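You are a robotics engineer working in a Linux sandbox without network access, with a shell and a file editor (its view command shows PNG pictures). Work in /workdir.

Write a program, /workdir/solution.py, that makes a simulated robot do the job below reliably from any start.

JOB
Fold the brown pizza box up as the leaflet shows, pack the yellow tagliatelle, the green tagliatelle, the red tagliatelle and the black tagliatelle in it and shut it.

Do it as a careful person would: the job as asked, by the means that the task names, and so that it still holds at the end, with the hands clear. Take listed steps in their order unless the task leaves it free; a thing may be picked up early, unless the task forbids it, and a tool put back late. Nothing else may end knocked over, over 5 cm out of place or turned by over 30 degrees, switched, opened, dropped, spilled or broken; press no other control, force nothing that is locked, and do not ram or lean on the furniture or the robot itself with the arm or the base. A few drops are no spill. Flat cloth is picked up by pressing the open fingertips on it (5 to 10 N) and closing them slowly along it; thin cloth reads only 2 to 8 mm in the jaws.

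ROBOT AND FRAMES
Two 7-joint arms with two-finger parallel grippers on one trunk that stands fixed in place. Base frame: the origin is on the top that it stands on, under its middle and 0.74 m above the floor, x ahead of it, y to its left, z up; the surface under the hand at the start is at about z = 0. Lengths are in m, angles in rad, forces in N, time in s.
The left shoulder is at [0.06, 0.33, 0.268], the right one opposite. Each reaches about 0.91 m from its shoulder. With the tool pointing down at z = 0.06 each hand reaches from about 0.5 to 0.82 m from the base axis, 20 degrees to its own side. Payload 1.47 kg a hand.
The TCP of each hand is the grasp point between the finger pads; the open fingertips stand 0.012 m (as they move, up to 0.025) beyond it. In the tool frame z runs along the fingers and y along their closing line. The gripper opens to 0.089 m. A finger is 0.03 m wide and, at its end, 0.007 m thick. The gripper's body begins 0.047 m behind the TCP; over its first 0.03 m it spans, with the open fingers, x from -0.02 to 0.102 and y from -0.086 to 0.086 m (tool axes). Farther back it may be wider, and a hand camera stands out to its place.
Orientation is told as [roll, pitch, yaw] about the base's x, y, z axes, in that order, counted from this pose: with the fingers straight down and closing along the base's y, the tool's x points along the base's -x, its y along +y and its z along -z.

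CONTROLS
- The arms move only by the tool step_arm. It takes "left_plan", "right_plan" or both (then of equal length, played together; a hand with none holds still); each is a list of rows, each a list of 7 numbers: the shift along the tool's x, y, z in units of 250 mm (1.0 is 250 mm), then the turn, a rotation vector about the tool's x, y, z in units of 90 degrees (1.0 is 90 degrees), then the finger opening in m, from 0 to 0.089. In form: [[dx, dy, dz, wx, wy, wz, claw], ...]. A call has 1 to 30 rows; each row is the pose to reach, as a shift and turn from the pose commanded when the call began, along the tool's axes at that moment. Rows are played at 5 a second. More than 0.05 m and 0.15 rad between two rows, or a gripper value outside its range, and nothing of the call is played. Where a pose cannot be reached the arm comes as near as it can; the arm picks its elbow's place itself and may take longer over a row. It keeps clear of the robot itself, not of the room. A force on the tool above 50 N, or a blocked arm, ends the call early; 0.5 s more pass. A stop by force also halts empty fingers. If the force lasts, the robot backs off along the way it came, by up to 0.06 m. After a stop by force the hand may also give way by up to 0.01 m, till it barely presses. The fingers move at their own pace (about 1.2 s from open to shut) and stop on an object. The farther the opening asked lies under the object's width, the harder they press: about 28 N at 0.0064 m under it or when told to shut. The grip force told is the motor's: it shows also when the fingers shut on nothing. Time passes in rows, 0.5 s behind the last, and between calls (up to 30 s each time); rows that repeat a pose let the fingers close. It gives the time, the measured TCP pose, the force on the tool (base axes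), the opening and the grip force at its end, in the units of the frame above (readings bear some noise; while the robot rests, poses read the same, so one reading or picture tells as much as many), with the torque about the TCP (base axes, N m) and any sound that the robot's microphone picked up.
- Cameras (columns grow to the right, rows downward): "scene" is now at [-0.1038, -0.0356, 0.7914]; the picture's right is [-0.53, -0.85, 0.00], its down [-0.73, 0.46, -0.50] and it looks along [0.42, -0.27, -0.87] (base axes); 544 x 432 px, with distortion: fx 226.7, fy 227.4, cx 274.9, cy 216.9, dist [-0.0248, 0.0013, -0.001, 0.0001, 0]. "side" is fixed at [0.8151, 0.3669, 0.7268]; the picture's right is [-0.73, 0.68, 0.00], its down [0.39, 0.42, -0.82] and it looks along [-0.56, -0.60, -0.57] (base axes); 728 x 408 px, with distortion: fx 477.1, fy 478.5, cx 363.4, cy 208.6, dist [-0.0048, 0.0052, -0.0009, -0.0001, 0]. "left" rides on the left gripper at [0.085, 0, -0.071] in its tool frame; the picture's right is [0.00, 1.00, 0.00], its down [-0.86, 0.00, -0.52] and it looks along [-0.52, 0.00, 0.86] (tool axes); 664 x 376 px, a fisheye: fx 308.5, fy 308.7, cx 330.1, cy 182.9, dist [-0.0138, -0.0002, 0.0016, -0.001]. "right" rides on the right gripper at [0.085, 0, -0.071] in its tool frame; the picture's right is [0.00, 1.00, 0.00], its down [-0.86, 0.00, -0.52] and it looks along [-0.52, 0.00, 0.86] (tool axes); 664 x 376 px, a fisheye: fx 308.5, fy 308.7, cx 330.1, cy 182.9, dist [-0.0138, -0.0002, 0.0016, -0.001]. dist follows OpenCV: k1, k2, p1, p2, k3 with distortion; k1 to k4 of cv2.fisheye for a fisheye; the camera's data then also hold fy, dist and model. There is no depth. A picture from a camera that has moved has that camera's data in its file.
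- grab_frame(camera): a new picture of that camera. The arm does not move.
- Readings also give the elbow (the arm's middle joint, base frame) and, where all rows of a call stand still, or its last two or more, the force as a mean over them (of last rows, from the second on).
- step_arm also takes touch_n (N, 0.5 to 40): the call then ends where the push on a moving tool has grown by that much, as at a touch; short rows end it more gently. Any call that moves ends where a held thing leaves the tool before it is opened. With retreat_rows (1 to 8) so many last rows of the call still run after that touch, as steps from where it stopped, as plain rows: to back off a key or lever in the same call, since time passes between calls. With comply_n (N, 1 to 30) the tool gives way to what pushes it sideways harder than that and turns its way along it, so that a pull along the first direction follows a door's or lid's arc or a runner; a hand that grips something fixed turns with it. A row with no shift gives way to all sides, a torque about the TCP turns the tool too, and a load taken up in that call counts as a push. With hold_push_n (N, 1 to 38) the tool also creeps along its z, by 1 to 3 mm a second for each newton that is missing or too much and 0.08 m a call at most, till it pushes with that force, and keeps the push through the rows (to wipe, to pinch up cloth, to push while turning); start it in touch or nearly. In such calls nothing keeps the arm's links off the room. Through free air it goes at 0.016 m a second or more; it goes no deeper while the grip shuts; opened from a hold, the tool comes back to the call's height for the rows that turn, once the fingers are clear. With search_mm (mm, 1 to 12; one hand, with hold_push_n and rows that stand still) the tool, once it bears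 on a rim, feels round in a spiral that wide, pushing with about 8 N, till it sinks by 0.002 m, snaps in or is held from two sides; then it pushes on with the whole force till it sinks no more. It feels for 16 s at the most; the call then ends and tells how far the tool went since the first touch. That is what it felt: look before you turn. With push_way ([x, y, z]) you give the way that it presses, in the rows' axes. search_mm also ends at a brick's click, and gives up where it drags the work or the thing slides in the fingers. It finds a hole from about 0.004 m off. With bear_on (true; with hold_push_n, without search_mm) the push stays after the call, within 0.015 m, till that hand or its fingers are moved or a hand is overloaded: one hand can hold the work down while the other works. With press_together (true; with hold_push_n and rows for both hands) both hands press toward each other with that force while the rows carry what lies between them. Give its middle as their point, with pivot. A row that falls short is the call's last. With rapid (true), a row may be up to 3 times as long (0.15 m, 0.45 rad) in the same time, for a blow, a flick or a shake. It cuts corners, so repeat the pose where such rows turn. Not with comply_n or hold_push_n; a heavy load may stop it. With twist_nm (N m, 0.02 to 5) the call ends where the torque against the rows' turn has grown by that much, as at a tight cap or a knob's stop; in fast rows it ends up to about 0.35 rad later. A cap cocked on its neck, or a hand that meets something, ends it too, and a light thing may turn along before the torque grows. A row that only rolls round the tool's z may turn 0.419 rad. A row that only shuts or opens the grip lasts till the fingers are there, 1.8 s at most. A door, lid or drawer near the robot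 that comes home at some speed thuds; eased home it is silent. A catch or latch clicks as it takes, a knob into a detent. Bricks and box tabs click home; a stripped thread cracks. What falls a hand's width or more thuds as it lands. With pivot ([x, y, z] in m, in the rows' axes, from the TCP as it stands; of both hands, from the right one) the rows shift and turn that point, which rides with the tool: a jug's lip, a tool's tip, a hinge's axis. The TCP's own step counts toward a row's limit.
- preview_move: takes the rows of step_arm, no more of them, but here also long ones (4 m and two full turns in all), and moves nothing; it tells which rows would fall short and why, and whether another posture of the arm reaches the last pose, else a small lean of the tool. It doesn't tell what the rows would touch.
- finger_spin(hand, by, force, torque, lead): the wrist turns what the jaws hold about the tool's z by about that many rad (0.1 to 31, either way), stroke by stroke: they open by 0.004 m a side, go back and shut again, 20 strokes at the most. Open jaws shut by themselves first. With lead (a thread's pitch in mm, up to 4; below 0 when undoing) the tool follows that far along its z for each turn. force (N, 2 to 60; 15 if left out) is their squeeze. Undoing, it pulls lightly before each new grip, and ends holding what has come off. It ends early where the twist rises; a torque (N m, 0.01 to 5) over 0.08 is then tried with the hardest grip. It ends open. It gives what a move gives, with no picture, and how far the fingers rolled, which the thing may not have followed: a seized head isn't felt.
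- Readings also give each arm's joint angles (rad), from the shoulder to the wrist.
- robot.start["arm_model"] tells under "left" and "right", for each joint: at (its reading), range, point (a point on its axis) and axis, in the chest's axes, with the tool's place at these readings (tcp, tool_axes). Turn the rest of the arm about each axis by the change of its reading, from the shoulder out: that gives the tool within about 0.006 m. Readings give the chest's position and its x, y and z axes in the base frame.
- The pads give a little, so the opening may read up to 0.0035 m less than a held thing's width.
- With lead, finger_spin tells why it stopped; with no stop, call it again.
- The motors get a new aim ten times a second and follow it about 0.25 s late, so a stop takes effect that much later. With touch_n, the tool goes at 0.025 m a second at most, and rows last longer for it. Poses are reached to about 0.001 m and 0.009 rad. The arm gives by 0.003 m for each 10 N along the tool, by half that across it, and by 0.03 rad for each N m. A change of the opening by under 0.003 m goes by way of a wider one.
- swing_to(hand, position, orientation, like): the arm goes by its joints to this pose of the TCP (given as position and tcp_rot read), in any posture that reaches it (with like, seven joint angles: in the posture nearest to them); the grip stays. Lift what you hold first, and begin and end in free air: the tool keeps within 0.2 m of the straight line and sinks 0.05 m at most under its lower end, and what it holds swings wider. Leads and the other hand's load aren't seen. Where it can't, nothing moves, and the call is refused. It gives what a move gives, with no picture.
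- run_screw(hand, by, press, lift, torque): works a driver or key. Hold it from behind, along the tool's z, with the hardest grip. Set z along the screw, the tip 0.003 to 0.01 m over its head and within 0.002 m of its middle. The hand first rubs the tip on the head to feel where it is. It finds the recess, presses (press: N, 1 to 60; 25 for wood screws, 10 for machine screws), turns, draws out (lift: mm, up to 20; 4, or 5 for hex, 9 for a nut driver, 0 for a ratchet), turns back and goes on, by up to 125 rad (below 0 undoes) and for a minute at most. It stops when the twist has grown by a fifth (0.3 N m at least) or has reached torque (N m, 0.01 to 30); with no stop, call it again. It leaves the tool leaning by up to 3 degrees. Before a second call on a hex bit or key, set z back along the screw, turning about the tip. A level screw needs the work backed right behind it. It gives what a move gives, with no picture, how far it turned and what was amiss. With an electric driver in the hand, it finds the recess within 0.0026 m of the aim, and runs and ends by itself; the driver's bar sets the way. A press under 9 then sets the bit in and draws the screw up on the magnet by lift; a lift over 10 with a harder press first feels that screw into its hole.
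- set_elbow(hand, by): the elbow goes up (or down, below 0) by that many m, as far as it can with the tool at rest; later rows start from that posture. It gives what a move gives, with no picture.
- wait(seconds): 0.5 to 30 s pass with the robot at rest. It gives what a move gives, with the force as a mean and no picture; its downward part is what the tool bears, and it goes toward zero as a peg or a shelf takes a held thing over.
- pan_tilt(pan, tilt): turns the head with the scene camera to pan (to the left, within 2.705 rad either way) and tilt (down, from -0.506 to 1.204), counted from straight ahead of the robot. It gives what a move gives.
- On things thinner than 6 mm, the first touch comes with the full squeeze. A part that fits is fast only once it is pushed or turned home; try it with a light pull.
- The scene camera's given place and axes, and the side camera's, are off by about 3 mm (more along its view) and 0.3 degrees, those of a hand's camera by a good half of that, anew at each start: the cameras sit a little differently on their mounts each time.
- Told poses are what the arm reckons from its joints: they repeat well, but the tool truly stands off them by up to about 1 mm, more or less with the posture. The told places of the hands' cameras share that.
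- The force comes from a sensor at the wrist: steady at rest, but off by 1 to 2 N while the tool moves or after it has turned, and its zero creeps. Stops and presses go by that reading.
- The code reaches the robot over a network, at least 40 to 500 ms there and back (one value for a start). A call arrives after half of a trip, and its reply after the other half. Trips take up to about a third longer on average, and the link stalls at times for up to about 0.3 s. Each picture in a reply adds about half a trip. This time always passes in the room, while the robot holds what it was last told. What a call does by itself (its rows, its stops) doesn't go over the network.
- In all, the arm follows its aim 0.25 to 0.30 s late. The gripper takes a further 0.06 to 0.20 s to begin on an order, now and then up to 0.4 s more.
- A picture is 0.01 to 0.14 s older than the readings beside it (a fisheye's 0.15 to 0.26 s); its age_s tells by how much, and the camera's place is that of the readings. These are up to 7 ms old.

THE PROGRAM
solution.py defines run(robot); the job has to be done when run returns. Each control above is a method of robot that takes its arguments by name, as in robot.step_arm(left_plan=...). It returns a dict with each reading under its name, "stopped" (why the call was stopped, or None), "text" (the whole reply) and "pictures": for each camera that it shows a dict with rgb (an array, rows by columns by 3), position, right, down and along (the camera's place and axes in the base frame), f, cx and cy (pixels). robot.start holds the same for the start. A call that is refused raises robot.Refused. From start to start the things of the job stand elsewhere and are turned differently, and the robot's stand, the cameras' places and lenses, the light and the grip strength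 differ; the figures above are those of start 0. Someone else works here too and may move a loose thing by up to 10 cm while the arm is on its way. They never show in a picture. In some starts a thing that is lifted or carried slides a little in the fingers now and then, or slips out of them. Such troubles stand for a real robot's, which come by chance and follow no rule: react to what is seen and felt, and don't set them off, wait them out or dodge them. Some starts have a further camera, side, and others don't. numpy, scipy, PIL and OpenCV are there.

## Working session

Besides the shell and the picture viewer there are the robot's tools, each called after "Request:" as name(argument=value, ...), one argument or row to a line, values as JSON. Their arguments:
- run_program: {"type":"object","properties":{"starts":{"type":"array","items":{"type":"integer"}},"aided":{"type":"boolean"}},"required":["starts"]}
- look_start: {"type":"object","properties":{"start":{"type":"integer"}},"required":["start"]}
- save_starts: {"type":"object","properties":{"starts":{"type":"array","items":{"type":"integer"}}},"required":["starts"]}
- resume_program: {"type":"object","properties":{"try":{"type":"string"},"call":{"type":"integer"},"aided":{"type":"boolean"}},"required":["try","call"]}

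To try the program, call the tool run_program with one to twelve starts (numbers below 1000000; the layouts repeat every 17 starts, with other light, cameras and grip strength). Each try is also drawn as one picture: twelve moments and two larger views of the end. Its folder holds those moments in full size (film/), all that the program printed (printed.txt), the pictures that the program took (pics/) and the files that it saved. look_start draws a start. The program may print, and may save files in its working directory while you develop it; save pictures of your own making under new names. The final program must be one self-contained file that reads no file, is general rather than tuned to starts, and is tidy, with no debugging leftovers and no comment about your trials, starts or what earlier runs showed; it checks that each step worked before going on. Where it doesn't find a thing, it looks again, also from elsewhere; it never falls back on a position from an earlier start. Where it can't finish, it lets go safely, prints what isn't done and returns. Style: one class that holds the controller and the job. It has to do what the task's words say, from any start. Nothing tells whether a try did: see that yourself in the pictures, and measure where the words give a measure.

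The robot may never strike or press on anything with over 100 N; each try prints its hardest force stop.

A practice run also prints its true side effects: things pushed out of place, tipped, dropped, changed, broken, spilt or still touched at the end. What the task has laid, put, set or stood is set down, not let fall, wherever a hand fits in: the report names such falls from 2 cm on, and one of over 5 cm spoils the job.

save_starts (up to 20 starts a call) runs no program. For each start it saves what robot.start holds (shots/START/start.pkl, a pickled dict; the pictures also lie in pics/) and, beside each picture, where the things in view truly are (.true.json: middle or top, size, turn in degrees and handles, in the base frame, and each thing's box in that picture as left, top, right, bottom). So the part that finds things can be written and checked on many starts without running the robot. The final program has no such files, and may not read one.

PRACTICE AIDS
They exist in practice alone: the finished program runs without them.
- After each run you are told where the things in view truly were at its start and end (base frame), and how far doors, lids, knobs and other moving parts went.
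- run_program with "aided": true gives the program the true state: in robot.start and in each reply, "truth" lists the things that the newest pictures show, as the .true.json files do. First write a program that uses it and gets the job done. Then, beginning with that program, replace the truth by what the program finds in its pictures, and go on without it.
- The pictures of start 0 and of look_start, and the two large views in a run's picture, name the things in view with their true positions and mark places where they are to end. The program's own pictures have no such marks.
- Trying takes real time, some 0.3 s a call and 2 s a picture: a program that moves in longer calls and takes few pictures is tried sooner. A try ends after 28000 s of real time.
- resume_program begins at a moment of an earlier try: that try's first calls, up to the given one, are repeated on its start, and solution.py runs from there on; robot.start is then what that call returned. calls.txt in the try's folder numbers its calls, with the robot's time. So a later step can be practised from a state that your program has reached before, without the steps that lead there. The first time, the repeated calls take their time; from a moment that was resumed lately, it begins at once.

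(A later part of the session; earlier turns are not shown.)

```bash
cd /workdir && sed -n 1,250p src/e_act.py
```

```text
    # ---- holding the box down ----

    def hold_strokes(self, points, away_from, folds, height=CARD, leans=(0.0, 0.3), sides=(0.0,)):
        """Ways to press the shut fingertips on one of the points."""
        touches = []
        for point in points:
            point = np.array([*point, height])
            away = unit((point - away_from) * [1, 1, 0])
            for lean, side, yaw in itertools.product(leans, sides, np.arange(6) * np.pi / 3):
                rot = turn(np.cross(Z, away), lean) @ turn(away, side) @ upright(turn(Z, yaw) @ away)
                touches.append(tip_pose(point + Z * (np.abs(rot[2, :2]) @ [0.013, 0.006]), rot, 0.0))
        balls = hand_balls(*(np.array(column) for column in zip(*touches)))
        clear = box_gap(HOME, folds, balls[:, 2:], HAND_RADII[2:]) > 0.003
        return [[raised(touch, 0.085), touch] for touch, good in zip(touches, clear) if good]

    def press(self, hand, hold, push):
        """Presses on the box with the given push (box frame)."""
        touch, wanted = placed(self.place, hold[1]), -turn(Z, self.place[2]) @ push
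        self.move(hand, [raised(touch, 0.008)])
        landing = self.tip(hand)
        self.move(hand, [raised(touch, push[2] / 7000)], step=0.007)
        for _ in range(5):
            error = self.force(hand) - wanted
            if np.linalg.norm(error) < max(0.13 * np.linalg.norm(wanted), 3):
                break
            self.shift(hand, np.clip(error / 3000, -0.005, 0.005))
        self.trace("press", hand, self.force(hand), 1000 * (self.tip(hand) - landing))
        if self.force(hand)[2] < wanted[2] / 2:
            raise Hitch("the holding hand found nothing to press on")
        slip = (self.tip(hand) - landing) * [1, 1, 0]
        self.place = self.place + slip * max(0, 1 - 0.001 / max(np.linalg.norm(slip), 1e-6))

    def ease(self, hand):
        """Takes back the push of a holding hand, without rubbing it over the card."""
        rest = self.pose(hand)
        self.move(hand, [raised((rest[0], *self.aim[hand][1:]), -0.002)])

    def let_go(self, hand):
        self.ease(hand)
        self.move(hand, [raised(self.aim[hand], 0.006), raised(self.aim[hand], 0.088)])

    # ---- the steps' tasks ----

    def task(self, name, folds):
        """The choices for one step, on a box that is folded as given."""
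        kind = {"inner wall": self.roll_task, "back wall": self.lift_task, "lid": self.shut_task}
        strokes, holds, push, *more = kind.get(name, self.ear_task if "ear" in name else self.flap_task)(name, folds)
        passed = {"back wall": 90} if name in ("back wall", "lid") else RESTS[name]
        stages = [{**folds, **{key: share * angle for key, angle in passed.items()}} for share in (0.3, 0.6, 1)]
        sweep = np.vstack([subdivided(outline, 0.05) for stage in stages for outline in outlines(HOME, stage).values()])
        sweep = sweep[sweep[:, 2] > 0.02]
        return Task(strokes, holds, push, sweep[np.unique((sweep / 0.035).round(), axis=0, return_index=True)[1]], *more)

    def do_step(self, name, task, plans):
        """Brings the hands over the box, presses it down with one and does the step with the other."""
        for plan in plans[:4]:
            if self.arrange(plan.goals, {plan.hand: task.strokes[plan.stroke][0][2], OTHER[plan.hand]: 0.0}):
                break
        else:
            raise Hitch("the arms found no way to the box")
        self.log("STEP", name, round(plan.cost, 2), plan.hand, plan.stroke, task.holds[plan.hold][1][0])
        if self.stayed(name):
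            self.press(OTHER[plan.hand], task.holds[plan.hold], task.push)
            kind = {"inner wall": self.roll_front, "back wall": self.raise_lid, "lid": self.shut_lid}
            kind.get(name, self.fold_ear if "ear" in name else self.fold_flap)(name, plan.hand, plan.stroke, task)
            self.folds.update(RESTS[name])

    def play(self, hand, poses, **options):
        """Plays poses that are given in the box frame."""
        self.move(hand, [placed(self.place, pose) for pose in poses], **options)

    # ---- sides, wings and the lid's flap ----

    def edge_stroke(self, crease, out, face, path):
        """A hand's poses for a path (outward from a crease, up) of the lower edge of one of its faces."""
        kind, sign, tilt = face
        if kind == "pad":
            rot, gap, offset = turn(np.cross(out, Z), -0.04) @ upright(sign * out), WIDE, [0, sign * WIDE / 2, 0]
        else:
            rot, gap = turn(np.cross(out, Z), 0.015) @ upright(sign * np.cross(Z, out)), 0.0
            offset = [sign * 0.015, 0, 0]
        rot, corner = turn(out, tilt) @ rot, (0.015 if kind == "pad" else 0.007) * abs(np.sin(tilt))
        return [tip_pose(crease + u * out + (z + corner) * Z - rot @ offset, rot, gap) for u, z in path]

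    def push_path(self, name):
        """A flap's length, and the path of a finger's edge that pushes it over once it is a little raised."""
        _, crease, out, outline = PANELS[name]
        length = ((outline - crease) @ out).max()
        path = [(length * np.cos(t) + CARD / 2 * np.sin(t), max(0.003, length * np.sin(t) - 0.017 + 0.004 * t))
                for t in np.radians(np.linspace(25, 80, 5))]
        grip = length - 0.012
        for t in np.radians(np.linspace(92, BENDS[name.split()[-1]][0], 5)):
            path.append((grip * np.cos(t) + CARD / 2 * np.sin(t), CARD / 2 + grip * np.sin(t) - CARD / 2 * np.cos(t)))
        return length, path

    def flap_options(self, name):
        """Where along a flap, and with which face, a hand may push it."""
        _, crease, out, _ = PANELS[name]
        offsets = (-0.03, 0, 0.03) if "wing" in name else (-0.05, -0.025, 0, 0.025, 0.05)
        return [(crease * [1, 1, 0] + offset * np.cross(Z, out), out, face) for offset in offsets
                for face in itertools.product(("pad", "rim"), (1, -1), FLAP_TILTS)]

    def flap_task(self, name, folds):
        _, crease, out, _ = PANELS[name]
        (length, path), options, along = self.push_path(name), self.flap_options(name), np.cross(Z, out)
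        sketch = [(length + 0.008, 0.09), (length + 0.008, 0), path[2], path[5], path[7], path[-1], (path[-1][0], 0.09)]
        if name == "lid flap":
            depths = (0.16,)
        else:
            side, part = name.split(" ", 1)
            depths = (0.14, 0.2) if folds[f"{OTHER[side]} {part}"] < 10 else (0.11, 0.14)
        holds = self.hold_strokes([(crease - depth * out + offset * along)[:2] for depth in depths
                                   for offset in (-0.06, -0.03, 0, 0.03, 0.06)], crease, folds, sides=(0, -0.3, 0.3))
        tips = np.array([p + rot[:, 2] * fingertip(0) for _, (p, rot, _) in holds])
        slant = np.array([abs(rot[:, 2] @ along) for _, (_, rot, _) in holds])
        handicap = [(((tips - point) @ along) / 0.06) ** 2 + slant + 2.5 * abs(face[2]) for point, _, face in options]
        return [self.edge_stroke(*option, sketch) for option in options], holds, 7 * out - HOLD_FORCE * Z, np.array(handicap)

    def pry(self, hand, option, length, preload=17):
        """Feels for a flat flap's edge, pushes hard against it and carries it up by friction."""
        def follow_edge(points, **options):
            self.play(hand, self.edge_stroke(*option, points), **options)

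        way = turn(Z, self.place[2]) @ option[1]
        follow_edge([(length + 0.011, 0.01)])
        follow_edge([(length + 0.011, -0.0012)], step=0.006)
        floor = (self.pose(hand)[0] - self.edge_stroke(*option, [(length, 0)])[0][0])[2]
        low, reach = floor - 0.0008, length - 0.004
        self.trace("floor", round(floor, 4), self.force(hand))
        follow_edge([(length + 0.001, low), (reach, low)], step=0.006)
        for _ in range(4):
            short = preload - self.force(hand) @ way
            if short < 5:
                break
            reach -= min(0.005, short / 2800)
            follow_edge([(reach, low)])
        give = (self.pose(hand)[0] - self.aim[hand][0]) @ way
        shift = reach + give - length
        radius = length - give - max(0, preload - self.force(hand) @ way) / 2800
        self.log("pry floor %.1f shift %.1f force %.0f" % (floor * 1000, shift * 1000, self.force(hand) @ way))
        if self.force(hand) @ way < 5:
            raise Hitch("the finger missed the card's edge")
        self.place = self.place + shift * way
        follow_edge([(radius * np.cos(t), floor + CARD / 2 * (1 - np.cos(t)) + radius * np.sin(t))
                     for t in np.radians([3, 8, 15, 24, 34, 45, 55])])

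    def fold_flap(self, name, hand, which, _):
        (length, path), (crease, out, face) = self.push_path(name), self.flap_options(name)[which]
        approach = [(length + 0.008, 0.012), (length + 0.004, 0.004)]
        if self.folds[name] < 18:
            self.pry(hand, (crease, out, face), length)
            approach = [(length + 0.006) * np.array([np.cos(t), np.sin(t)]) for t in np.radians([55, 40, 25])] + approach
        self.play(hand, self.edge_stroke(crease, out, face, approach))
        self.play(hand, self.edge_stroke(crease, out, face, path))
        self.wait(DWELL)
        self.peek("bent", hand)
        self.play(hand, self.edge_stroke(crease, out, face, [(path[-1][0] + 0.012, 0.06), (path[-1][0] + 0.02, 0.09)]))
        self.let_go(OTHER[hand])

    # ---- ears ----

    def ear_stroke(self, name, folds, yaw):
        """A shut hand's sweep that turns an ear inward about its upright crease."""
        side, crease, out, _ = PANELS[name]
        rot, shift = panel_frames(HOME, folds)[side]
        up, inward = rot @ PANELS[side][2], rot @ Z
        foot = rot @ (PANELS[side][1] + crease * Y) + shift + 0.016 * up
        tool = turn(up, yaw) @ np.column_stack([np.cross(out, -up), out, -up])
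        poses = []
        for t, clear in [(np.radians(-20), 0.008)] + [(t, 0) for t in np.radians(np.linspace(0, BENDS["ear"][0], 9))]:
            along, normal = out * np.cos(t) + inward * np.sin(t), inward * np.cos(t) - out * np.sin(t)
            corner = tool[:, :2] @ (np.tanh(6 * normal @ tool[:, :2]) * [0.015, 0.011])
            poses.append(tip_pose(foot + 0.038 * along - (CARD / 2 + clear) * normal - corner, tool, 0.0))
        last = poses[-1][0] - 0.012 * normal
        return [(poses[0][0] + 0.07 * up, tool, 0.0), *poses, (last + 0.012 * up, tool, 0.0), (last + 0.07 * up, tool, 0.0)]

    def nudge_stroke(self, name, tool):
        """A shut hand's push that sets the side wall upright next to one of its ears."""
        side, crease, _, _ = PANELS[name]
        out = PANELS[side][2]
        rot = upright(unit(tool[:, 1] * [1, 1, 0]))
        corner = np.abs(out @ rot[:, :2]) @ [0.015, 0.007]
        wall = PANELS[side][1] * X + 0.6 * crease * Y + (corner + CARD / 2) * out
        return [tip_pose(wall + u * out + z * Z, rot, 0.0)
                for u, z in [(0.024, 0.08), (0.024, 0.038), (-0.001, 0.038), (0.012, 0.042), (0.012, 0.09)]]

    def ear_task(self, name, folds):
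        side, crease, _, _ = PANELS[name]
        strokes = [self.ear_stroke(name, folds, yaw) for yaw in np.arange(8) * np.pi / 4]
        if any(folds[ear] > 45 for ear, panel in PANELS.items() if panel[0] == side and ear != name):
            strokes = [stroke + self.nudge_stroke(name, stroke[0][1]) for stroke in strokes]
        points = [(x, y) for x in (-0.055, 0, 0.055) for y in (-0.06, 0, 0.06) if np.hypot(x - crease[0], y - crease[1]) > 0.15]
        return strokes, self.hold_strokes(points, crease, folds, leans=(0, 0.35)), -15 * Z

    def fold_ear(self, name, hand, which, _):
        stroke = self.ear_task(name, self.folds)[0][which]
        self.play(hand, stroke[1:11], step=0.025)
        self.peek("bent", hand)
        self.play(hand, stroke[11:], step=0.025)
        self.let_go(OTHER[hand])

    # ---- the front wall ----

    def roll_stroke(self, sign, tilt, path):
        """A hand's poses for a path of its inner fingertip: outward from the front crease, up, lean, opening (mm)."""
        poses = []
        for u, z, lean, gap in path:
            rot = turn(X, np.radians(lean)) @ upright(sign * Y) @ turn(Y, tilt)
            corner = 0.015 * np.sign(tilt) * rot[:, 0] * [0, 1, 1]
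            poses.append(tip_pose(corner + [0, -0.0965 - u / 1000, z / 1000], rot, gap / 1000, sign))
        return poses

    def straddle(self, front, top, inner, low):
        """Where the fingertips stand that hold the front's three creases at these angles (see roll_stroke)."""
        ways = [np.array([np.cos(t), np.sin(t)]) for t in np.radians(np.cumsum([front, top, inner]))]
        normals = [np.array([way[1], -way[0]]) for way in ways]
        outer = [0, 1.5] + low * ways[0] + 1.5 * normals[0]
        tip = [0, 1.5] + 53.6 * ways[0] + 6.6 * ways[1] + 35 * ways[2] + 1.5 * normals[2]
        lean = max(np.arctan2(tip[1] - outer[1], outer[0] - tip[0]), 0)
        gap = (outer - tip) @ normals[0] / (normals[0] @ [np.cos(lean), -np.sin(lean)])
        return (*tip, np.degrees(lean), gap)

    def roll_paths(self, sign, tilt):
        """The poses that curl the front over, straddle it, tuck the inner wall in and lean the palm on the wall's top."""
        curl = [(122, 25, 0, 0), (118, 4, 0, 0), (106, 16, 0, 0), (98, 42, 0, 0), (80, 63, 0, 0), (54, 79, 0, 0),
                (26, 83, 0, 0), (4, 78, 0, 0), (-12, 70, 0, 0)]
        catch = [(-14, 69, 4, 28), (-16, 68, 12, 52), (-19, 66, 26, 54), self.straddle(80, 13, 82, 44)]
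        tuck = [self.straddle(*state) for state in [
            (90, 12, 78, 44), (90, 15, 90, 38), (90, 35, 90, 26), (90, 55, 90, 20), (90, 75, 90, 20)]]
        tuck += [(-8, 22, 0, 9), (-3.3, 22, 0, 0)]
        rot = upright(sign * Y)
        lean = [tip_pose([0, -0.0932, z] + rot[:, 0] * x, rot @ turn(Y, max(tilt, np.radians(angle))), 0.012)
                for x, z, angle in [(0.01, 0.028, 20), (0.03, 0.03, 45), (0.03, 0.022, 45)]]
        return [self.roll_stroke(sign, tilt, path) for path in (curl, catch, tuck)] + [lean]

    def roll_task(self, name, folds):
        strokes = []
        for sign, tilt in ROLL_GRIPS:
            curl, catch, tuck, lean = self.roll_paths(sign, tilt)
            start = self.edge_stroke(FRONT_EDGE, -Y, ("pad", -sign, 0), [(FRONT_FLAP + 0.008, z) for z in (0.09, 0)])
            strokes.append([*start, curl[5], catch[2], tuck[-1], lean[0], lean[-1], raised(lean[-1], 0.08)])
        holds = self.hold_strokes([(x, 0.072) for x in (-0.02, 0, 0.02)], FRONT_EDGE, folds, sides=(0, -0.3, 0.3))
        handicap = np.add.outer([2 * abs(tilt) for _, tilt in ROLL_GRIPS], [abs(touch[1][0, 2]) for _, touch in holds])
        return strokes, holds, -7 * Y - HOLD_FORCE * Z, handicap

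    def roll_front(self, name, hand, which, _):
        sign, tilt = ROLL_GRIPS[which]
        option, (curl, catch, tuck, lean) = (FRONT_EDGE, -Y, ("pad", -sign, 0)), self.roll_paths(sign, tilt)
        if sum(self.folds[part] for part in RESTS[name]) < 18:
```

```bash
cd /workdir && sed -n 250,480p src/e_act.py; cat dev/aid.py dev/mk.sh dev/x0.py dev/vt.py dev/data.py dev/fake.py dev/dry.sh
```

```text
        if sum(self.folds[part] for part in RESTS[name]) < 18:
            self.pry(hand, option, FRONT_FLAP)
            around = [(FRONT_FLAP + 0.008) * np.array([np.cos(t), np.sin(t)]) for t in np.radians([55, 40])]
            self.play(hand, self.edge_stroke(*option, around + [(FRONT_FLAP + 0.02, 0.04)]))
            self.play(hand, self.roll_stroke(sign, tilt, [(70, 65, 0, 89), (100, 65, 0, 0), (122, 65, 0, 0)]))
        else:
            self.play(hand, self.roll_stroke(sign, tilt, [(122, 110, 0, 0)]))
        if self.folds["front wall"] > 5 or self.folds["inner wall"] > 60:
            lift = [(122, 25, 0, 0), (100, 3, 0, 0), (55, 3, 0, 0), (42, 14, 0, 0), (25, 30, 0, 0), (8, 38, 0, 0), (90, 45, 0, 0)]
            self.play(hand, self.roll_stroke(sign, tilt, lift), step=0.012)
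            curl = curl[4:]
        for path in (curl, catch):
            self.play(hand, path, step=0.015, turn_step=0.1)
            self.peek("roll", hand)
        self.play(hand, tuck + tuck[-1:] * 2, step=0.005, turn_step=0.04)
        self.peek("roll", hand)
        self.ease(OTHER[hand])
        self.play(hand, lean, step=0.008, turn_step=0.1)
        self.heard = ""
        self.grip(hand, 0.0)
        self.grip(hand, 0.007)
        self.log("pinch", self.now[hand + "_opening"], self.force(hand))
        for _ in range(10):
            if "click" in self.heard or self.force(hand)[2] > 40:
                break
            self.shift(hand, -0.003 * Z)
        self.peek("click" if "click" in self.heard else "NO CLICK", hand)
        self.shift(hand, 0.01 * Z, step=0.005)
        self.grip(hand, 0.03)
        self.shift(hand, 0.085 * Z)
        self.let_go(OTHER[hand])
        if "click" not in self.heard:
            raise Hitch("the front wall's tabs did not click home")

    # ---- the lid ----

    def lid_turned(self, pose, angle, share):
        """A pose that pinches a part of the lid, once lid and back wall have risen by the angle."""
        p, rot, gap = pose
        crease, pinch = PANELS["back wall"][1], p + rot[:, 2] * 0.012
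        rot = turn(X, angle * share) @ rot
        return crease + turn(X, angle) @ (pinch - crease) - rot[:, 2] * 0.012, rot, gap

    def lift_task(self, name, folds):
        frames, strokes = panel_frames(HOME, {**folds, "back wall": 0}), []
        grips = [(side + " lid wing", offset, share) for side in HANDS for offset in (-0.02, 0.02) for share in (0.4, 0.6)]
        for part, offset, share in [("lid flap", 0.0, 1.0)] + grips:
            (rot, shift), (_, crease, out, _) = frames[part], PANELS[part]
            up, inward = rot @ out, rot @ Z
            for sign in (1, -1):
                tool = np.column_stack([np.cross(sign * inward, -up), sign * inward, -up])
                shut = tip_pose(rot @ (crease + 0.018 * out + offset * Y) + shift, tool, 0.0)
                arc = [self.lid_turned(shut, t, share) for t in np.radians(np.linspace(folds["back wall"], 89, 13))]
                (p0, r0, _), (p1, r1, _) = arc[0], arc[-1]
                strokes.append([(p0 - 0.07 * r0[:, 2], r0, 0.04), (p0, r0, 0.04), *arc, (p1 - 0.05 * r1[:, 2], r1, 0.04)])
        points = [(x, -0.0935) for x in (-0.06, 0, 0.06)]
        return strokes, self.hold_strokes(points, 0.05 * Y, folds, WALL_HEIGHT, (0.0, 0.3, 0.6), (0, -0.35, 0.35)), -15 * Z

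    def raise_lid(self, name, hand, which, _):
        stroke = self.lift_task(name, self.folds)[0][which]
        self.play(hand, stroke[1:2])
        self.grip(hand, 0.0)
        if self.now[hand + "_opening"] < 0.0008:
            raise Hitch("the fingers missed the lid")
        self.play(hand, stroke[3:-1], step=0.025)
        self.wait(DWELL)
        self.peek("lifted", "scene")
        self.grip(hand, 0.04)
        self.play(hand, stroke[-1:])
        self.let_go(OTHER[hand])

    def lid_point(self, rise, along):
        """The point on the lid's outside, so far from its hinge, when it stands by rise (degrees) over the box."""
        return PANELS["back wall"][1] + 0.0532 * Z + turn(X, np.radians(180 - rise)) @ [0, along, -CARD / 2]

    def sweep_stroke(self, yaw, side):
        """A shut hand's sweep that takes the leaning lid from behind and brings it over the box."""
        def touching(point, normal, lean):
            rot = turn(X, -lean) @ turn(Y, side) @ upright(turn(Z, yaw) @ X)
            return tip_pose(point + rot[:, :2] @ (np.tanh(6 * normal @ rot[:, :2]) * [0.015, 0.007]), rot, 0.0)

        stroke = []
        for t in np.radians([20, 20, 32, 45, 60, 75, 88]):
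            corner, slant = PANELS["back wall"][1] + turn(X, t) @ [0, 0.2365, -CARD / 2], max(0.6 * (0.9 - t), 0)
            stroke.append(touching(corner + turn(X, -slant) @ [0, 0.012 * (not stroke), -0.022], Y, slant))
        for rise, along in zip(np.linspace(78, 35, 5), np.linspace(0.155, 0.08, 5)):
            stroke.append(touching(self.lid_point(rise, along), turn(X, np.radians(90 - rise)) @ Y, 0.25 * (78 - rise) / 43))
        return [raised(stroke[0], 0.13), *stroke]

    def tuck_stroke(self, sign, tilt):
        """An open hand's poses, one fingertip on the lid, while the other one tucks the flap in."""
        stroke = []
        for rise, along, lean, gap in [(35, 0.166, 9, WIDE), (26, 0.166, 12, WIDE), (17, 0.167, 14, WIDE),
                                       (17, 0.167, 14, 0.052), (17, 0.15, 14, 0.052), (17, 0.13, 14, 0.052),
                                       (13, 0.131, 17, 0.052), (10.5, 0.134, 19, 0.052), (10, 0.145, 10, 0.07),
                                       (8, 0.16, 5, WIDE), (-1.5, 0.16, 5, WIDE)]:
            rot = turn(X, np.radians(lean)) @ upright(sign * Y) @ turn(Y, tilt)
            stroke.append(tip_pose(self.lid_point(rise, along) + 0.015 * np.sign(tilt) * rot[:, 0], rot, gap, sign))
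        return [raised(stroke[0], 0.04), *stroke]

    def stop_stroke(self, sign, lean):
        """An open hand's poses that stand its fingers behind the back wall."""
        rot = turn(X, -lean) @ upright(sign * X)
        stop = tip_pose([0, 0.0985 + 0.015 * np.cos(lean), 0.032], rot, 0.07)
        back = (stop[0] + 0.025 * Y, rot, 0.07)
        return [raised(back, 0.07), back, stop]

    def shut_task(self, name, folds):
        strokes = [self.sweep_stroke(yaw, side) for yaw in np.arange(8) * np.pi / 4 for side in (-0.5, -0.25, 0, 0.25, 0.5)]
        holds = self.hold_strokes([(0, -0.0935)], 0.05 * Y, {**folds, "back wall": 90, "lid": 55}, WALL_HEIGHT,
                                  (0.15, 0.35, 0.55), (-0.35, 0, 0.35))
        stops = [self.stop_stroke(sign, lean) for sign in (1, -1) for lean in (0.2, 0.45, 0.7)]
        tucks = [self.tuck_stroke(sign, tilt) for sign in (1, -1) for tilt in np.linspace(-0.5, 0.5, 5)]
        return strokes, holds, -12 * Z, 0.0, (stops, tucks)

    def take_turn(self, hand, strokes, shared):
        """Brings a hand to the start of one of the strokes while the other one stays for its first few poses."""
        other = OTHER[hand]
        ways = self.postures(hand, [[placed(self.place, pose) for pose in stroke] for stroke in strokes], 30)
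        if ways:
            still = self.balls(other, self.joints(other), self.aim[other][2])
            gaps = self.pair_gaps(hand, [way.balls[:shared * len(still)] for way in ways], [still])[:, 0]
            costs = np.where(gaps > 0, [way.cost for way in ways] + crowding(gaps), np.inf)
            for k in np.argsort(costs)[:5]:
                stroke = strokes[ways[k].stroke]
                if costs[k] < np.inf and self.arrange({hand: ways[k].posture, other: self.joints(other)}, {hand: stroke[0][2]}):
                    self.log("turn", hand, round(costs[k], 2), ways[k].stroke, round(gaps[k], 3))
                    return stroke
        raise Hitch(f"the {hand} hand found no way past the other one")

    def shut_lid(self, name, rear, which, task):
        front, (stops, tucks) = OTHER[rear], task.sequels
        self.play(rear, task.strokes[which][1:], step=0.02)
        self.folds.update({"back wall": 90, "lid": 55})
        self.peek("swept", rear)
        self.ease(front)
        self.shift(front, 0.006 * Z)
        self.shift(front, -0.05 * self.aim[front][1][:, 2])
        tuck = self.take_turn(front, tucks, 2)
        self.play(front, tuck[1:3], step=0.02)
        self.shift(rear, turn(Z, self.place[2]) @ [0, 0.08, 0.02])
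        self.play(front, tuck[3:4], step=0.02)
        self.folds["lid"] = 73
        stop = self.take_turn(rear, stops, 3)
        self.play(rear, stop[1:], step=0.02)
        self.peek("stop", rear)
        self.play(front, tuck[4:7], step=0.008)
        self.peek("tucked", front)
        self.play(front, tuck[7:], step=0.008)
        self.peek("home", front)
        self.shift(front, 0.08 * Z)
        self.play(rear, stop[1::-1])

    # ---- the nests ----

    def nest_grasps(self, foot, tilt, gap):
        """Ways down to a nest that stands at the foot point, for a hand that leans by tilt."""
        strokes = []
        for yaw in np.arange(12) * np.pi / 6:
            rot = upright(turn(Z, yaw) @ X) @ turn(Y, tilt)
            p = tip_pose(foot + (0.005 + 0.015 * abs(np.sin(tilt))) * Z + rot[:, 2] * [1, 1, 0] * 0.004, rot, 0.055)[0]
            strokes.append([(p + 0.1 * Z, rot, gap), (p, rot, gap)])
        return strokes

    def put_choices(self, colour, tilt):
        """The strokes that set a nest down on its spot in the box, and the handicap of each."""
        spot = placed(self.place, (np.array([*NEST_SPOTS[colour], CARD]), TOOL_DOWN, 0))[0]
        strokes = self.nest_grasps(spot, tilt, NEST_GRIP)
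        balls = np.array([hand_balls(*down[:2], 0.066) for _, down in strokes])
        room = np.minimum(box_gap(self.place, self.folds, balls[:, 2:], HAND_RADII[2:]), self.nest_gap(colour, balls) + 0.012)
        return strokes, 80 * np.maximum(0.008 - room, 0)

    def nest_gap(self, colour, balls):
        """The gap from each hand's balls to the other nests."""
        others = np.array([foot + 0.014 * Z for other, foot in self.nests.items() if other != colour])
        return (np.linalg.norm(balls[:, :, None] - others, axis=-1) - HAND_RADII[:, None]).min((1, 2)) - 0.028

    def pick(self, colour):
        """Takes a nest up; gives the hand that holds it and that hand's tilt."""
        plans = []
        for hand, tilt in itertools.product(HANDS, (0, -0.3, 0.3, -0.55, 0.55)):
            strokes = self.nest_grasps(self.nests[colour], tilt, 0.078)
            room = self.nest_gap(colour, np.array([hand_balls(*down) for _, down in strokes]))
            picks = self.solo_plans(strokes, (hand,), 80 * np.maximum(0.008 - room, 0))[:2]
            puts, handicap = self.put_choices(colour, tilt)
            for put in self.postures(hand, puts, 1, handicap) if picks else ():
                plans += [(plan.cost + put.cost + 0.5 * abs(tilt), tilt, plan) for plan in picks]
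        for cost, tilt, plan in sorted(plans, key=lambda entry: entry[0])[:5]:
            if self.arrange(plan.goals, {plan.hand: 0.078}):
                break
        else:
            raise Hitch("no hand gets at it")
        self.log("pick", colour, round(cost, 2), plan.hand, tilt)
        hand, planned = plan.hand, self.nests[colour]
        self.look_at_nest(colour, hand)
        if np.linalg.norm(self.nests[colour] - planned) > 0.025:
            raise Hitch("it is not where it was")
        over, down = self.nest_grasps(self.nests[colour], tilt, 0.078)[plan.stroke]
        self.move(hand, [over, raised(down, 0.04)], step=0.03)
        self.move(hand, [down], step=0.01, touch_n=8)
        self.grip(hand, NEST_GRIP)
        self.trace("grasp", self.now[hand + "_opening"], self.now[hand + "_grasp_force"], self.force(hand))
        self.shift(hand, 0.1 * Z, step=0.025)
        return hand, tilt

    def holds_nest(self, hand):
        return self.now[hand + "_grasp_force"] > 2 and self.now[hand + "_opening"] > NEST_GRIP + 0.001

    def put(self, colour, hand, tilt):
        for _ in range(3):
            strokes, handicap = self.put_choices(colour, tilt)
            plan = next((plan for plan in self.solo_plans(strokes, (hand,), handicap)[:4]
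                         if self.holds_nest(hand) and self.arrange(plan.goals, {})), None)
            if not self.holds_nest(hand):
                raise Hitch("it slipped out of the fingers")
            if plan is not None and self.stayed("put"):
                break
        else:
            raise Hitch("the arm found no way to the box")
        over, down = self.put_choices(colour, tilt)[0][plan.stroke]
        self.move(hand, [over, raised(down, 0.03)], step=0.03)
        self.try_move(hand, [raised(down, -0.002)], step=0.01, touch_n=4)
        self.log("put", round(plan.cost, 2), "over %.1f" % (1000 * (self.pose(hand)[0] - down[0])[2]), self.force(hand), self.now[hand + "_opening"])
        self.grip(hand, 0.064)
        self.shift(hand, 0.1 * Z)
        self.nests[colour] = placed(self.place, (np.array([*NEST_SPOTS[colour], CARD]), TOOL_DOWN, 0))[0]


import time,pickle,json
np.set_printoptions(linewidth=200,suppress=True,precision=3)
def short(n): return ''.join(w[0] for w in n.split()).upper()
class Dev(PizzaBoxJob):
    """Logging and the truth beside the job."""
    verbose=False; record=True
    def __init__(s,robot):
        if 'arm_model' not in robot.start: robot.start['arm_model']=ARM_MODEL
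        super().__init__(robot)
        s.known={}; s.tfolds=dict(s.folds); s.tplace=None; s.t0=time.time(); s.shots=0; s.fake=type(robot).__name__=='Fake'; s.last={}
        s.digest(robot.start.get('truth',[]))
    def log(s,*a,when=True):
        if when: print('%.0f'%s.now['clock'],*a)
    def trace(s,*a):
        if s.verbose: s.log('  ',*a)
        elif not s.fake: open('trace.txt','a').write(' '.join(map(str,('%.0f'%s.now['clock'],)+a))+'\n')
    def digest(s,truth):
        d={t['name']:t for t in truth}; s.known.update(d)
        for k,t in d.items():
            if 'now' in t: s.tfolds[k[16:]]=t['now']
        if 'brown pizza box' in d:
            b=d['brown pizza box']; o=np.array(b['centre'][:2]); yaw=np.radians(b['yaw']); num=den=0
            fr=panel_frames((0,0,0),s.tfolds)
            for k,t in d.items():
                n=k[16:]
                if 'pivot' in t and n in('lid flap','lid','wall top','back wall','front wall'):
                    R,sh=fr[n]; m=(R@PANELS[n][1]+sh)[:2]; v=np.array(t['pivot'][:2])-o; w=m@m
                    if w>0.005: num+=w*np.clip(wrap(np.arctan2(v[1],v[0])-np.arctan2(m[1],m[0])-yaw),-0.012,0.012); den+=w
            yaw+=num/(den+0.005)
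            if s.tplace is not None: yaw=s.tplace[2]+wrap(yaw-s.tplace[2])
            s.tplace=np.array([*o,yaw])
        return d
    def snap(s,cams):
        pics={}; truth=[]
        for c in cams:
            r=s.robot.grab_frame(camera=c); truth+=r.get('truth',[]); pics.update(r.get('pictures',{}))
        s.digest(truth); return pics,truth
    def changes(s):
        out=' '.join('%s=%.0f'%(short(k),v) for k,v in s.tfolds.items() if abs(v-s.last.get(k,0))>1.6)
        s.last.update({k:v for k,v in s.tfolds.items() if abs(v-s.last.get(k,0))>1.6}); return out
    def peek(s,tag,cam):
        if s.fake or 'truth' not in s.robot.start: return
        s.snap((cam,)); s.log(' ',tag,s.changes(),'F',s.force(cam).round() if cam in HANDS else '')
    def state(s):
        return dict(q={h:s.joints(h).tolist() for h in HANDS},gap={h:s.aim[h][2] for h in HANDS},place=np.array(s.place).tolist(),folds=dict(s.folds),leaflet=np.array(s.leaflet).tolist(),table=np.array(s.table).tolist(),
                    nests={k:list(v) for k,v in s.nests.items()},tplace=np.array(s.tplace).tolist(),tfolds=dict(s.tfolds),clock=s.now['clock'],known=s.known)
class Aided(Dev):
    def survey(s,known=None):
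        if known: s.known={**known,**s.known}
        if not s.fake: s.look('start',False)
        k=s.known; y=k['leaflet']['yaw']
        s.table=np.array([0.168,-0.037,np.radians(45.6),0.345,0.6] if y>-60 else [0.29,0.17 if k['leaflet']['centre'][1]>0.1 else -0.13,0,0.35,0.6])
        s.adopt(True)
    def adopt(s,first=False):
        k=s.known; lf=np.array([*k['leaflet']['centre'][:2],np.radians(k['leaflet']['yaw'])])
        if first or np.abs(lf-s.leaflet).max()>0.005:
            s.log('LEAFLET',lf,when=not first); s.leaflet=lf; s.map_room()
        if first or not s.fake:
            s.place=s.tplace.copy(); s.folds=dict(s.tfolds)
            for c in NEST_SPOTS:
                if c+' tagliatelle' in k:
                    t=k[c+' tagliatelle']; f=np.array([*t['centre'][:2],t['foot_top_z'][0]])
                    if c not in s.nests or t is not s.last.get(c): s.nests[c]=f
                    s.last[c]=t
        d=np.full(MAP.shape[:2],1.0)
        for n,t in k.items():
            if n in('pasta board','crumb tray') or 'tagliatelle' in n and not s.is_packed(n.split()[0]):
                l=np.abs(seen_from([*t['centre'][:2],np.radians(t['yaw'])],MAP)[...,:2])-np.array(t['size'][:2])/2
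                d=np.minimum(d,np.linalg.norm(np.maximum(l,0),axis=-1))
        s.clutter=d
    def look(s,tag,adopt=True):
        if not s.fake:
            before=s.place; pics,truth=s.snap([c for c in('left','right','scene','side') if c in s.cams])
            if s.record: pickle.dump(dict(tag=tag,pics={c:{**p,'rgb':cv2.imencode('.png',p['rgb'])[1]} for c,p in pics.items()},truth=truth,**s.state()),open('look%03d.pkl'%s.shots,'wb'))
            s.shots+=1; ch=s.changes(); d=None if before is None else (s.tplace-before)*[1000,1000,57.3]
            s.log(' look',s.shots-1,tag,ch,'moved %s'%d.round(1) if d is not None and np.abs(d*[1,1,4]).max()>3 else '',when=not tag.startswith('before') or ch or np.abs(d*[1,1,4]).max()>3)
        if adopt: s.adopt()
    def look_at_nest(s,colour,hand): s.look('before nest '+colour)
    cams=('left','right','scene')
#!/bin/bash
cd /workdir; cat src/*.py dev/model.py dev/aid.py $1 > solution.py; python -c "import ast;ast.parse(open('solution.py').read())"
def run(robot):
    j=Aided(robot); j.cams=tuple(robot.start['pictures']); j.run(); print('real',round(time.time()-j.t0),'sim',round(j.now['clock']))
"""Offline test of the box fit on recorded looks."""
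import sys,time; sys.path.insert(0,'/workdir/dev')
from data import *
exec(compile(''.join(open(f).read() for f in sorted(glob.glob('/workdir/src/*.py'))),'src','exec'),globals())
def short(n): return ''.join(w[0] for w in n.split()).upper()
class R: pass
def job(n):
    r=R(); r.start=start(n%17)[0]; j=PizzaBoxJob(r); j.log=j.trace=lambda *a,**k:0; return j
def setup(j,d):
    j.now=dict(j.now)
    for h in HANDS: j.now[h+'_joint angles']=d['q'][h]; j.now[h+'_opening']=d['gap'][h]
def calib(j,run):
    ds=[look(f) for f in sorted(glob.glob(run+'/look*.pkl'))[:4]]
    for c in ds[0]['pics']: j.tints[c]=table_tint([d['pics'][c] for d in ds])
def overlay(d,place,folds,cams=('left','right','scene')):
    ims=[]
    for c in cams:
        im=d['pics'][c]['rgb'][:,:,::-1].copy()
        for o in outlines(place,folds).values():
            cv2.polylines(im,[(project(d['pics'][c],subdivided(o,0.01))*16).astype(np.int32)],True,(255,0,0),1,cv2.LINE_AA,4)
        ims.append(cv2.resize(im,None,fx=376/im.shape[0],fy=376/im.shape[0]))
    return ims
def clutter(k):
    d=np.full(MAP.shape[:2],1.0)
    for n,t in k.items():
        if n in('pasta board','crumb tray'):
            l=np.abs(seen_from([*t['centre'][:2],np.radians(t['yaw'])],MAP)[...,:2])-np.array(t['size'][:2])/2
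            d=np.minimum(d,np.linalg.norm(np.maximum(l,0),axis=-1))
    return d
if __name__=='__main__':
    for kv in sys.argv[2:]:
        if '=' in kv: exec(kv)
    run=sys.argv[1]; j=job(int(run.split('start')[1])); calib(j,run); errs=[]
    for f in sorted(glob.glob(run+'/look*.pkl'))[1:][slice(*eval(([a for a in sys.argv[2:] if '=' not in a]+['None,'])[0]))]:
        d=look(f); setup(j,d); t=time.time()
        views=[j.view(c,d['pics'][c]) for c in('left','right','scene')]
        j.place=np.array(d['place'])+[.003,-.003,.005]; j.folds=dict(d['folds']); j.leaflet=np.array(d['leaflet']); j.clutter=clutter(d['known'])
        j.bent={k for k,v in j.folds.items() if abs(v)>3}; j.bent|={k for k in FOLDS if 'ear' in k and PANELS[k][0] in j.bent}
        if 'back wall' in j.bent: j.bent.add('lid')
        if j.bent&set(RESTS['inner wall']): j.bent|=set(RESTS['inner wall'])
        sharp=j.fit_box(views)*[1000,1000,57.3]; place,folds=j.place,j.folds
        e=seen_from(d['tplace'],place*[1,1,0])[:2]*1000; a=np.degrees(wrap(place[2]-d['tplace'][2])); errs.append([*e,a])
        bad=' '.join('%s %.0f/%.0f'%(short(k),v,d['tfolds'][k]) for k,v in folds.items() if abs(v-d['tfolds'][k])>(14 if 'ear' in k else 6))
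        if bad or np.abs(e).max()>2.5 or abs(a)>.7 : print(f[-7:-4],d['tag'][:18].ljust(18),'%5.1f %5.1f %5.1f'%(*e,a),'sd',sharp.round(1),bad)
    errs=np.array(errs); print(run,'n',len(errs),'mean',errs.mean(0),'rms',np.sqrt((errs**2).mean(0)),'t %.1f'%(time.time()-t),(j.mounts*1000).round(1)[:18])
import pickle,numpy as np,cv2,glob,json,sys
np.set_printoptions(precision=2,suppress=True,linewidth=220)
def start(n):
    s=pickle.load(open('/workdir/shots/%d/start.pkl'%n,'rb')); tr={}
    for f in glob.glob('/workdir/shots/%d/pics/*.true.json'%n):
        for t in json.load(open(f))['things']: tr[t['name']]=t
    return s,tr
def look(f):
    d=pickle.load(open(f,'rb'))
    for p in d['pics'].values(): p['rgb']=cv2.imdecode(p['rgb'],1)
    return d
import sys,pickle,json,glob,time
import numpy as np
class Fake:
    class Refused(Exception): pass
    def __init__(s,n,ns):
        s.ns=ns; s.start=pickle.load(open('/workdir/shots/%d/start.pkl'%n,'rb')); tr={}
        for f in glob.glob('/workdir/shots/%d/pics/*.true.json'%n):
            for t in json.load(open(f))['things']: tr[t['name']]=t
        s.start['truth']=list(tr.values()); s.state=dict(s.start); s.state['truth']=[]; s.arms={h:ns['read_arm'](s.start,h) for h in('left','right')}
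    def set(s,h,q):
        p,R=s.ns['forward'](s.arms[h],q)[:2]; s.state[h+'_joint angles']=list(q); s.state[h+'_position']=list(p)
        s.state[h+'_tcp_rot']=list(s.ns['Rotation'].from_matrix(R@s.ns['TOOL_DOWN']).as_euler('xyz'))
    def swing_to(s,hand,position,orientation,like):
        s.state['clock']+=0.9+np.abs(np.array(like)-s.state[hand+'_joint angles']).max()/0.88; s.set(hand,np.array(like)); return dict(s.state)
    def step_arm(s,left_plan=None,right_plan=None,**kw):
        Rot=s.ns['Rotation']
        for h,rows in(('left',left_plan),('right',right_plan)):
            if rows is None: continue
            q=np.array(s.state[h+'_joint angles']); p,R=s.ns['forward'](s.arms[h],q)[:2]
            for r in rows: q=s.ns['follow'](s.arms[h],q,p+R@np.array(r[:3])*0.25,R@Rot.from_rotvec(np.array(r[3:6])*np.pi/2).as_matrix())
            g=rows[-1][6]; s.set(h,q); s.state[h+'_opening']=0.054 if g==0.049 else max(g,0.001); s.state[h+'_grasp_force']=10*(g==0.049); s.state['text']='click'; s.state['clock']+=0.6+0.2*len(rows); s.state[h+'_contact_force']=[0,0,25]
        return dict(s.state)
    def wait(s,seconds):
        s.state["clock"]+=seconds; return dict(s.state)
    def grab_frame(s,camera): return {'truth':[]}
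if __name__=='__main__':
    ns={}; exec(compile(open('/workdir/solution.py').read(),'/workdir/solution.py','exec'),ns); ns['Dev'].verbose=len(sys.argv)>2; ns['Aided'].press=lambda s,h,hold,push:s.play(h,hold[1:]); ns['Aided'].pry=lambda s,h,o,l:(s.play(h,s.edge_stroke(*o,[(l,0.01),(l/2,l)])),0)[1]; ns['run'](Fake(int(sys.argv[1]),ns))
#!/bin/bash
# dry runs of the given layouts, summarised
mkdir -p /tmp/dry; cd /tmp/dry
echo "$@" | tr ' ' '\n' | OMP_NUM_THREADS=1 xargs -P 2 -I{} sh -c 'python /workdir/dev/fake.py {} v > {}.txt 2>&1'
for n in "$@"; do echo "$n: drags $(grep -c ' drag ' $n.txt) slides $(grep -c ' slide ' $n.txt) noroute $(grep -c 'NO ROUTE' $n.txt) hitch $(grep -c HITCH $n.txt) | $(grep STEP $n.txt | sed -E 's/.*STEP [a-z ]+ ([0-9.]+) .*/\1/' | tr '\n' ' ')| $(tail -2 $n.txt | tr '\n' ' ' | sed 's/The box is folded, packed and shut./OK/' | cut -c1-150)"; done
```

```bash
cd /workdir && ls runs | tail -12 && ls runs/045_start11 | head -20 && for s in 2 15 6 13; do (OMP_NUM_THREADS=1 python dev/vt.py runs/045_start$s > /tmp/vt$s.txt 2>&1 &) ; done; sleep 100; tail -n 30 /tmp/vt2.txt /tmp/vt15.txt /tmp/vt6.txt /tmp/vt13.txt
```

```text
042_start2
043_start11
044_start10
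044_start15
044_start2
044_start6
045_start11
045_start13
045_start15
045_start2
045_start6
046_start2
calls.txt
film
film.png
look000.pkl
look001.pkl
look002.pkl
look003.pkl
look004.pkl
look005.pkl
look006.pkl
look007.pkl
look008.pkl
look009.pkl
look010.pkl
look011.pkl
look012.pkl
look013.pkl
look014.pkl
look015.pkl
look016.pkl
==> /tmp/vt2.txt <==
005 before left side    -0.0   1.3   0.2 sd [1.  1.2 0.2] RS 142/85 RFE 53/-6 RBE 70/-6
007 before left front   -1.3  -1.0  -0.1 sd [0.7 0.8 0.2] LFE 89/-12
010 after                3.5  -0.9   0.4 sd [0.9 1.1 0.2] 
018 after                0.2   0.1  -0.2 sd [0.8 0.9 0.2] FW 0/48 IW 0/66
019 before inner wall   -2.5  -1.7  -0.0 sd [0.8 1.6 0.2] RFE 104/83 LS 98/86
020 after               -1.1  -0.8   0.3 sd [0.8 0.7 0.2] LS 93/86
runs/045_start2 n 28 mean [ 0.15 -0.44 -0.1 ] rms [1.17 0.86 0.23] t 1.1 [ 1.7  0.1  0.9  2.2  0.5 -3.1  1.2  2.1  2.5  0.6 -0.1  0.3  2.4  3.6 -3.5  0.9  4.9  1.4]

==> /tmp/vt15.txt <==
015 before left back e  -1.5  -0.4   0.0 sd [0.7 0.8 0.2] RS 92/84
017 before slide        -0.2  -0.8   0.1 sd [0.9 0.7 0.2] RS 91/84
runs/045_start15 n 36 mean [ 0.73 -0.04  0.12] rms [1.43 0.83 0.22] t 0.4 [ 1.3  0.4 -0.2 -5.2  3.2 -1.4  2.9 -0.6 -1.3 -3.9  5.9  1.  -2.1  3.1  0.5  3.   0.4 -2. ]

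==> /tmp/vt6.txt <==
010 moved               -1.0  -0.2   0.1 sd [0.9 1.2 0.2] RFE 61/-9
018 after               -1.9   2.0  -0.3 sd [0.7 1.1 0.2] LBE 154/-14
019 before slide        -2.8   0.1  -0.1 sd [0.7 0.9 0.2] LBE 85/-112
020 moved                0.8   2.3   0.1 sd [0.8 1.  0.2] LBE -64/-82
025 before left back e   0.2   0.5  -0.1 sd [0.8 0.8 0.2] RBE 68/83
028 after               -0.0   1.3  -0.1 sd [0.8 0.9 0.2] RBE 67/83
runs/045_start6 n 30 mean [-0.37  0.45 -0.05] rms [0.87 0.88 0.11] t 0.8 [-0.4 -2.2 -1.4 -5.2  0.8 -2.9 -0.9  1.4  3.5  0.6  2.7  0.2  0.2  0.9 -0.9 -3.1  0.2 -3.7]

==> /tmp/vt13.txt <==
015 before slide        -1.5   3.0  -0.0 sd [0.9 1.  0.2] 
017 before right side   -0.8  -0.9   0.0 sd [0.9 0.6 0.2] LBE 174/-6
019 before left back e  -0.5  -0.9  -0.1 sd [0.9 0.7 0.1] RFE 98/-19
021 before right front   0.2  -0.7  -0.1 sd [0.9 0.6 0.2] LS 85/76
025 before right back   -2.6   1.5  -0.3 sd [0.7 0.8 0.2] 
026 after               -2.8   1.6  -0.0 sd [0.7 0.8 0.2] 
027 before left front   -2.8  -1.0  -0.2 sd [0.7 0.8 0.2] 
028 after               -2.2   0.3  -0.2 sd [0.7 0.8 0.2] LFE 126/87
035 before left lid wi  -1.6   1.5   0.0 sd [0.8 0.7 0.2] LF 73/66
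037 before slide        -0.7   1.0   0.1 sd [0.8 0.6 0.2] LF 73/66
039 before right lid w  -3.0   1.1  -0.2 sd [0.7 0.8 0.2] 
042 moved               -1.1   0.9   0.1 sd [0.7 0.7 0.2] RLW 97/91
046 before put          -0.9   0.2   0.0 sd [0.7 0.8 0.2] LF 114/66
047 packed              -0.7   0.4   0.0 sd [0.7 0.8 0.2] LF 146/66
048 before nest green   -0.9  -0.2   0.5 sd [1.1 1.2 0.2] LF 122/66 RBE 65/85 LLW 105/89
050 packed              -1.4  -0.1   0.4 sd [0.9 0.9 0.2] LF 73/66 LLW 109/89
051 before nest red     -1.3   0.0   0.5 sd [1.1 1.2 0.2] LF 122/66 RBE 69/85 LLW 104/89
052 before put          -2.3  -1.1   0.2 sd [0.8 0.9 0.2] LF 106/66 LLW 97/89
053 packed              -1.9  -0.9  -0.1 sd [0.8 0.9 0.2] RBE 65/85
054 before nest black   -1.4  -0.5   0.4 sd [1.1 1.2 0.2] LF 122/66 RBE 69/85
055 before put          -1.3   1.0   0.3 sd [0.9 0.8 0.2] LF 134/66 RBE 69/85 LLW 97/89
056 packed              -1.2   0.9   0.3 sd [0.9 0.9 0.2] LF 110/66 RBE 69/85 LLW 97/89
runs/045_start13 n 58 mean [-1.21  0.34 -0.04] rms [1.49 1.06 0.21] t 0.4 [ 1.1 -0.9  1.7 -4.9  1.4  2.2 -0.2  2.  -0.5 -1.7 -5.8 -0.6  2.   4.9  6.6  3.2 -4.2 -7.6]
```

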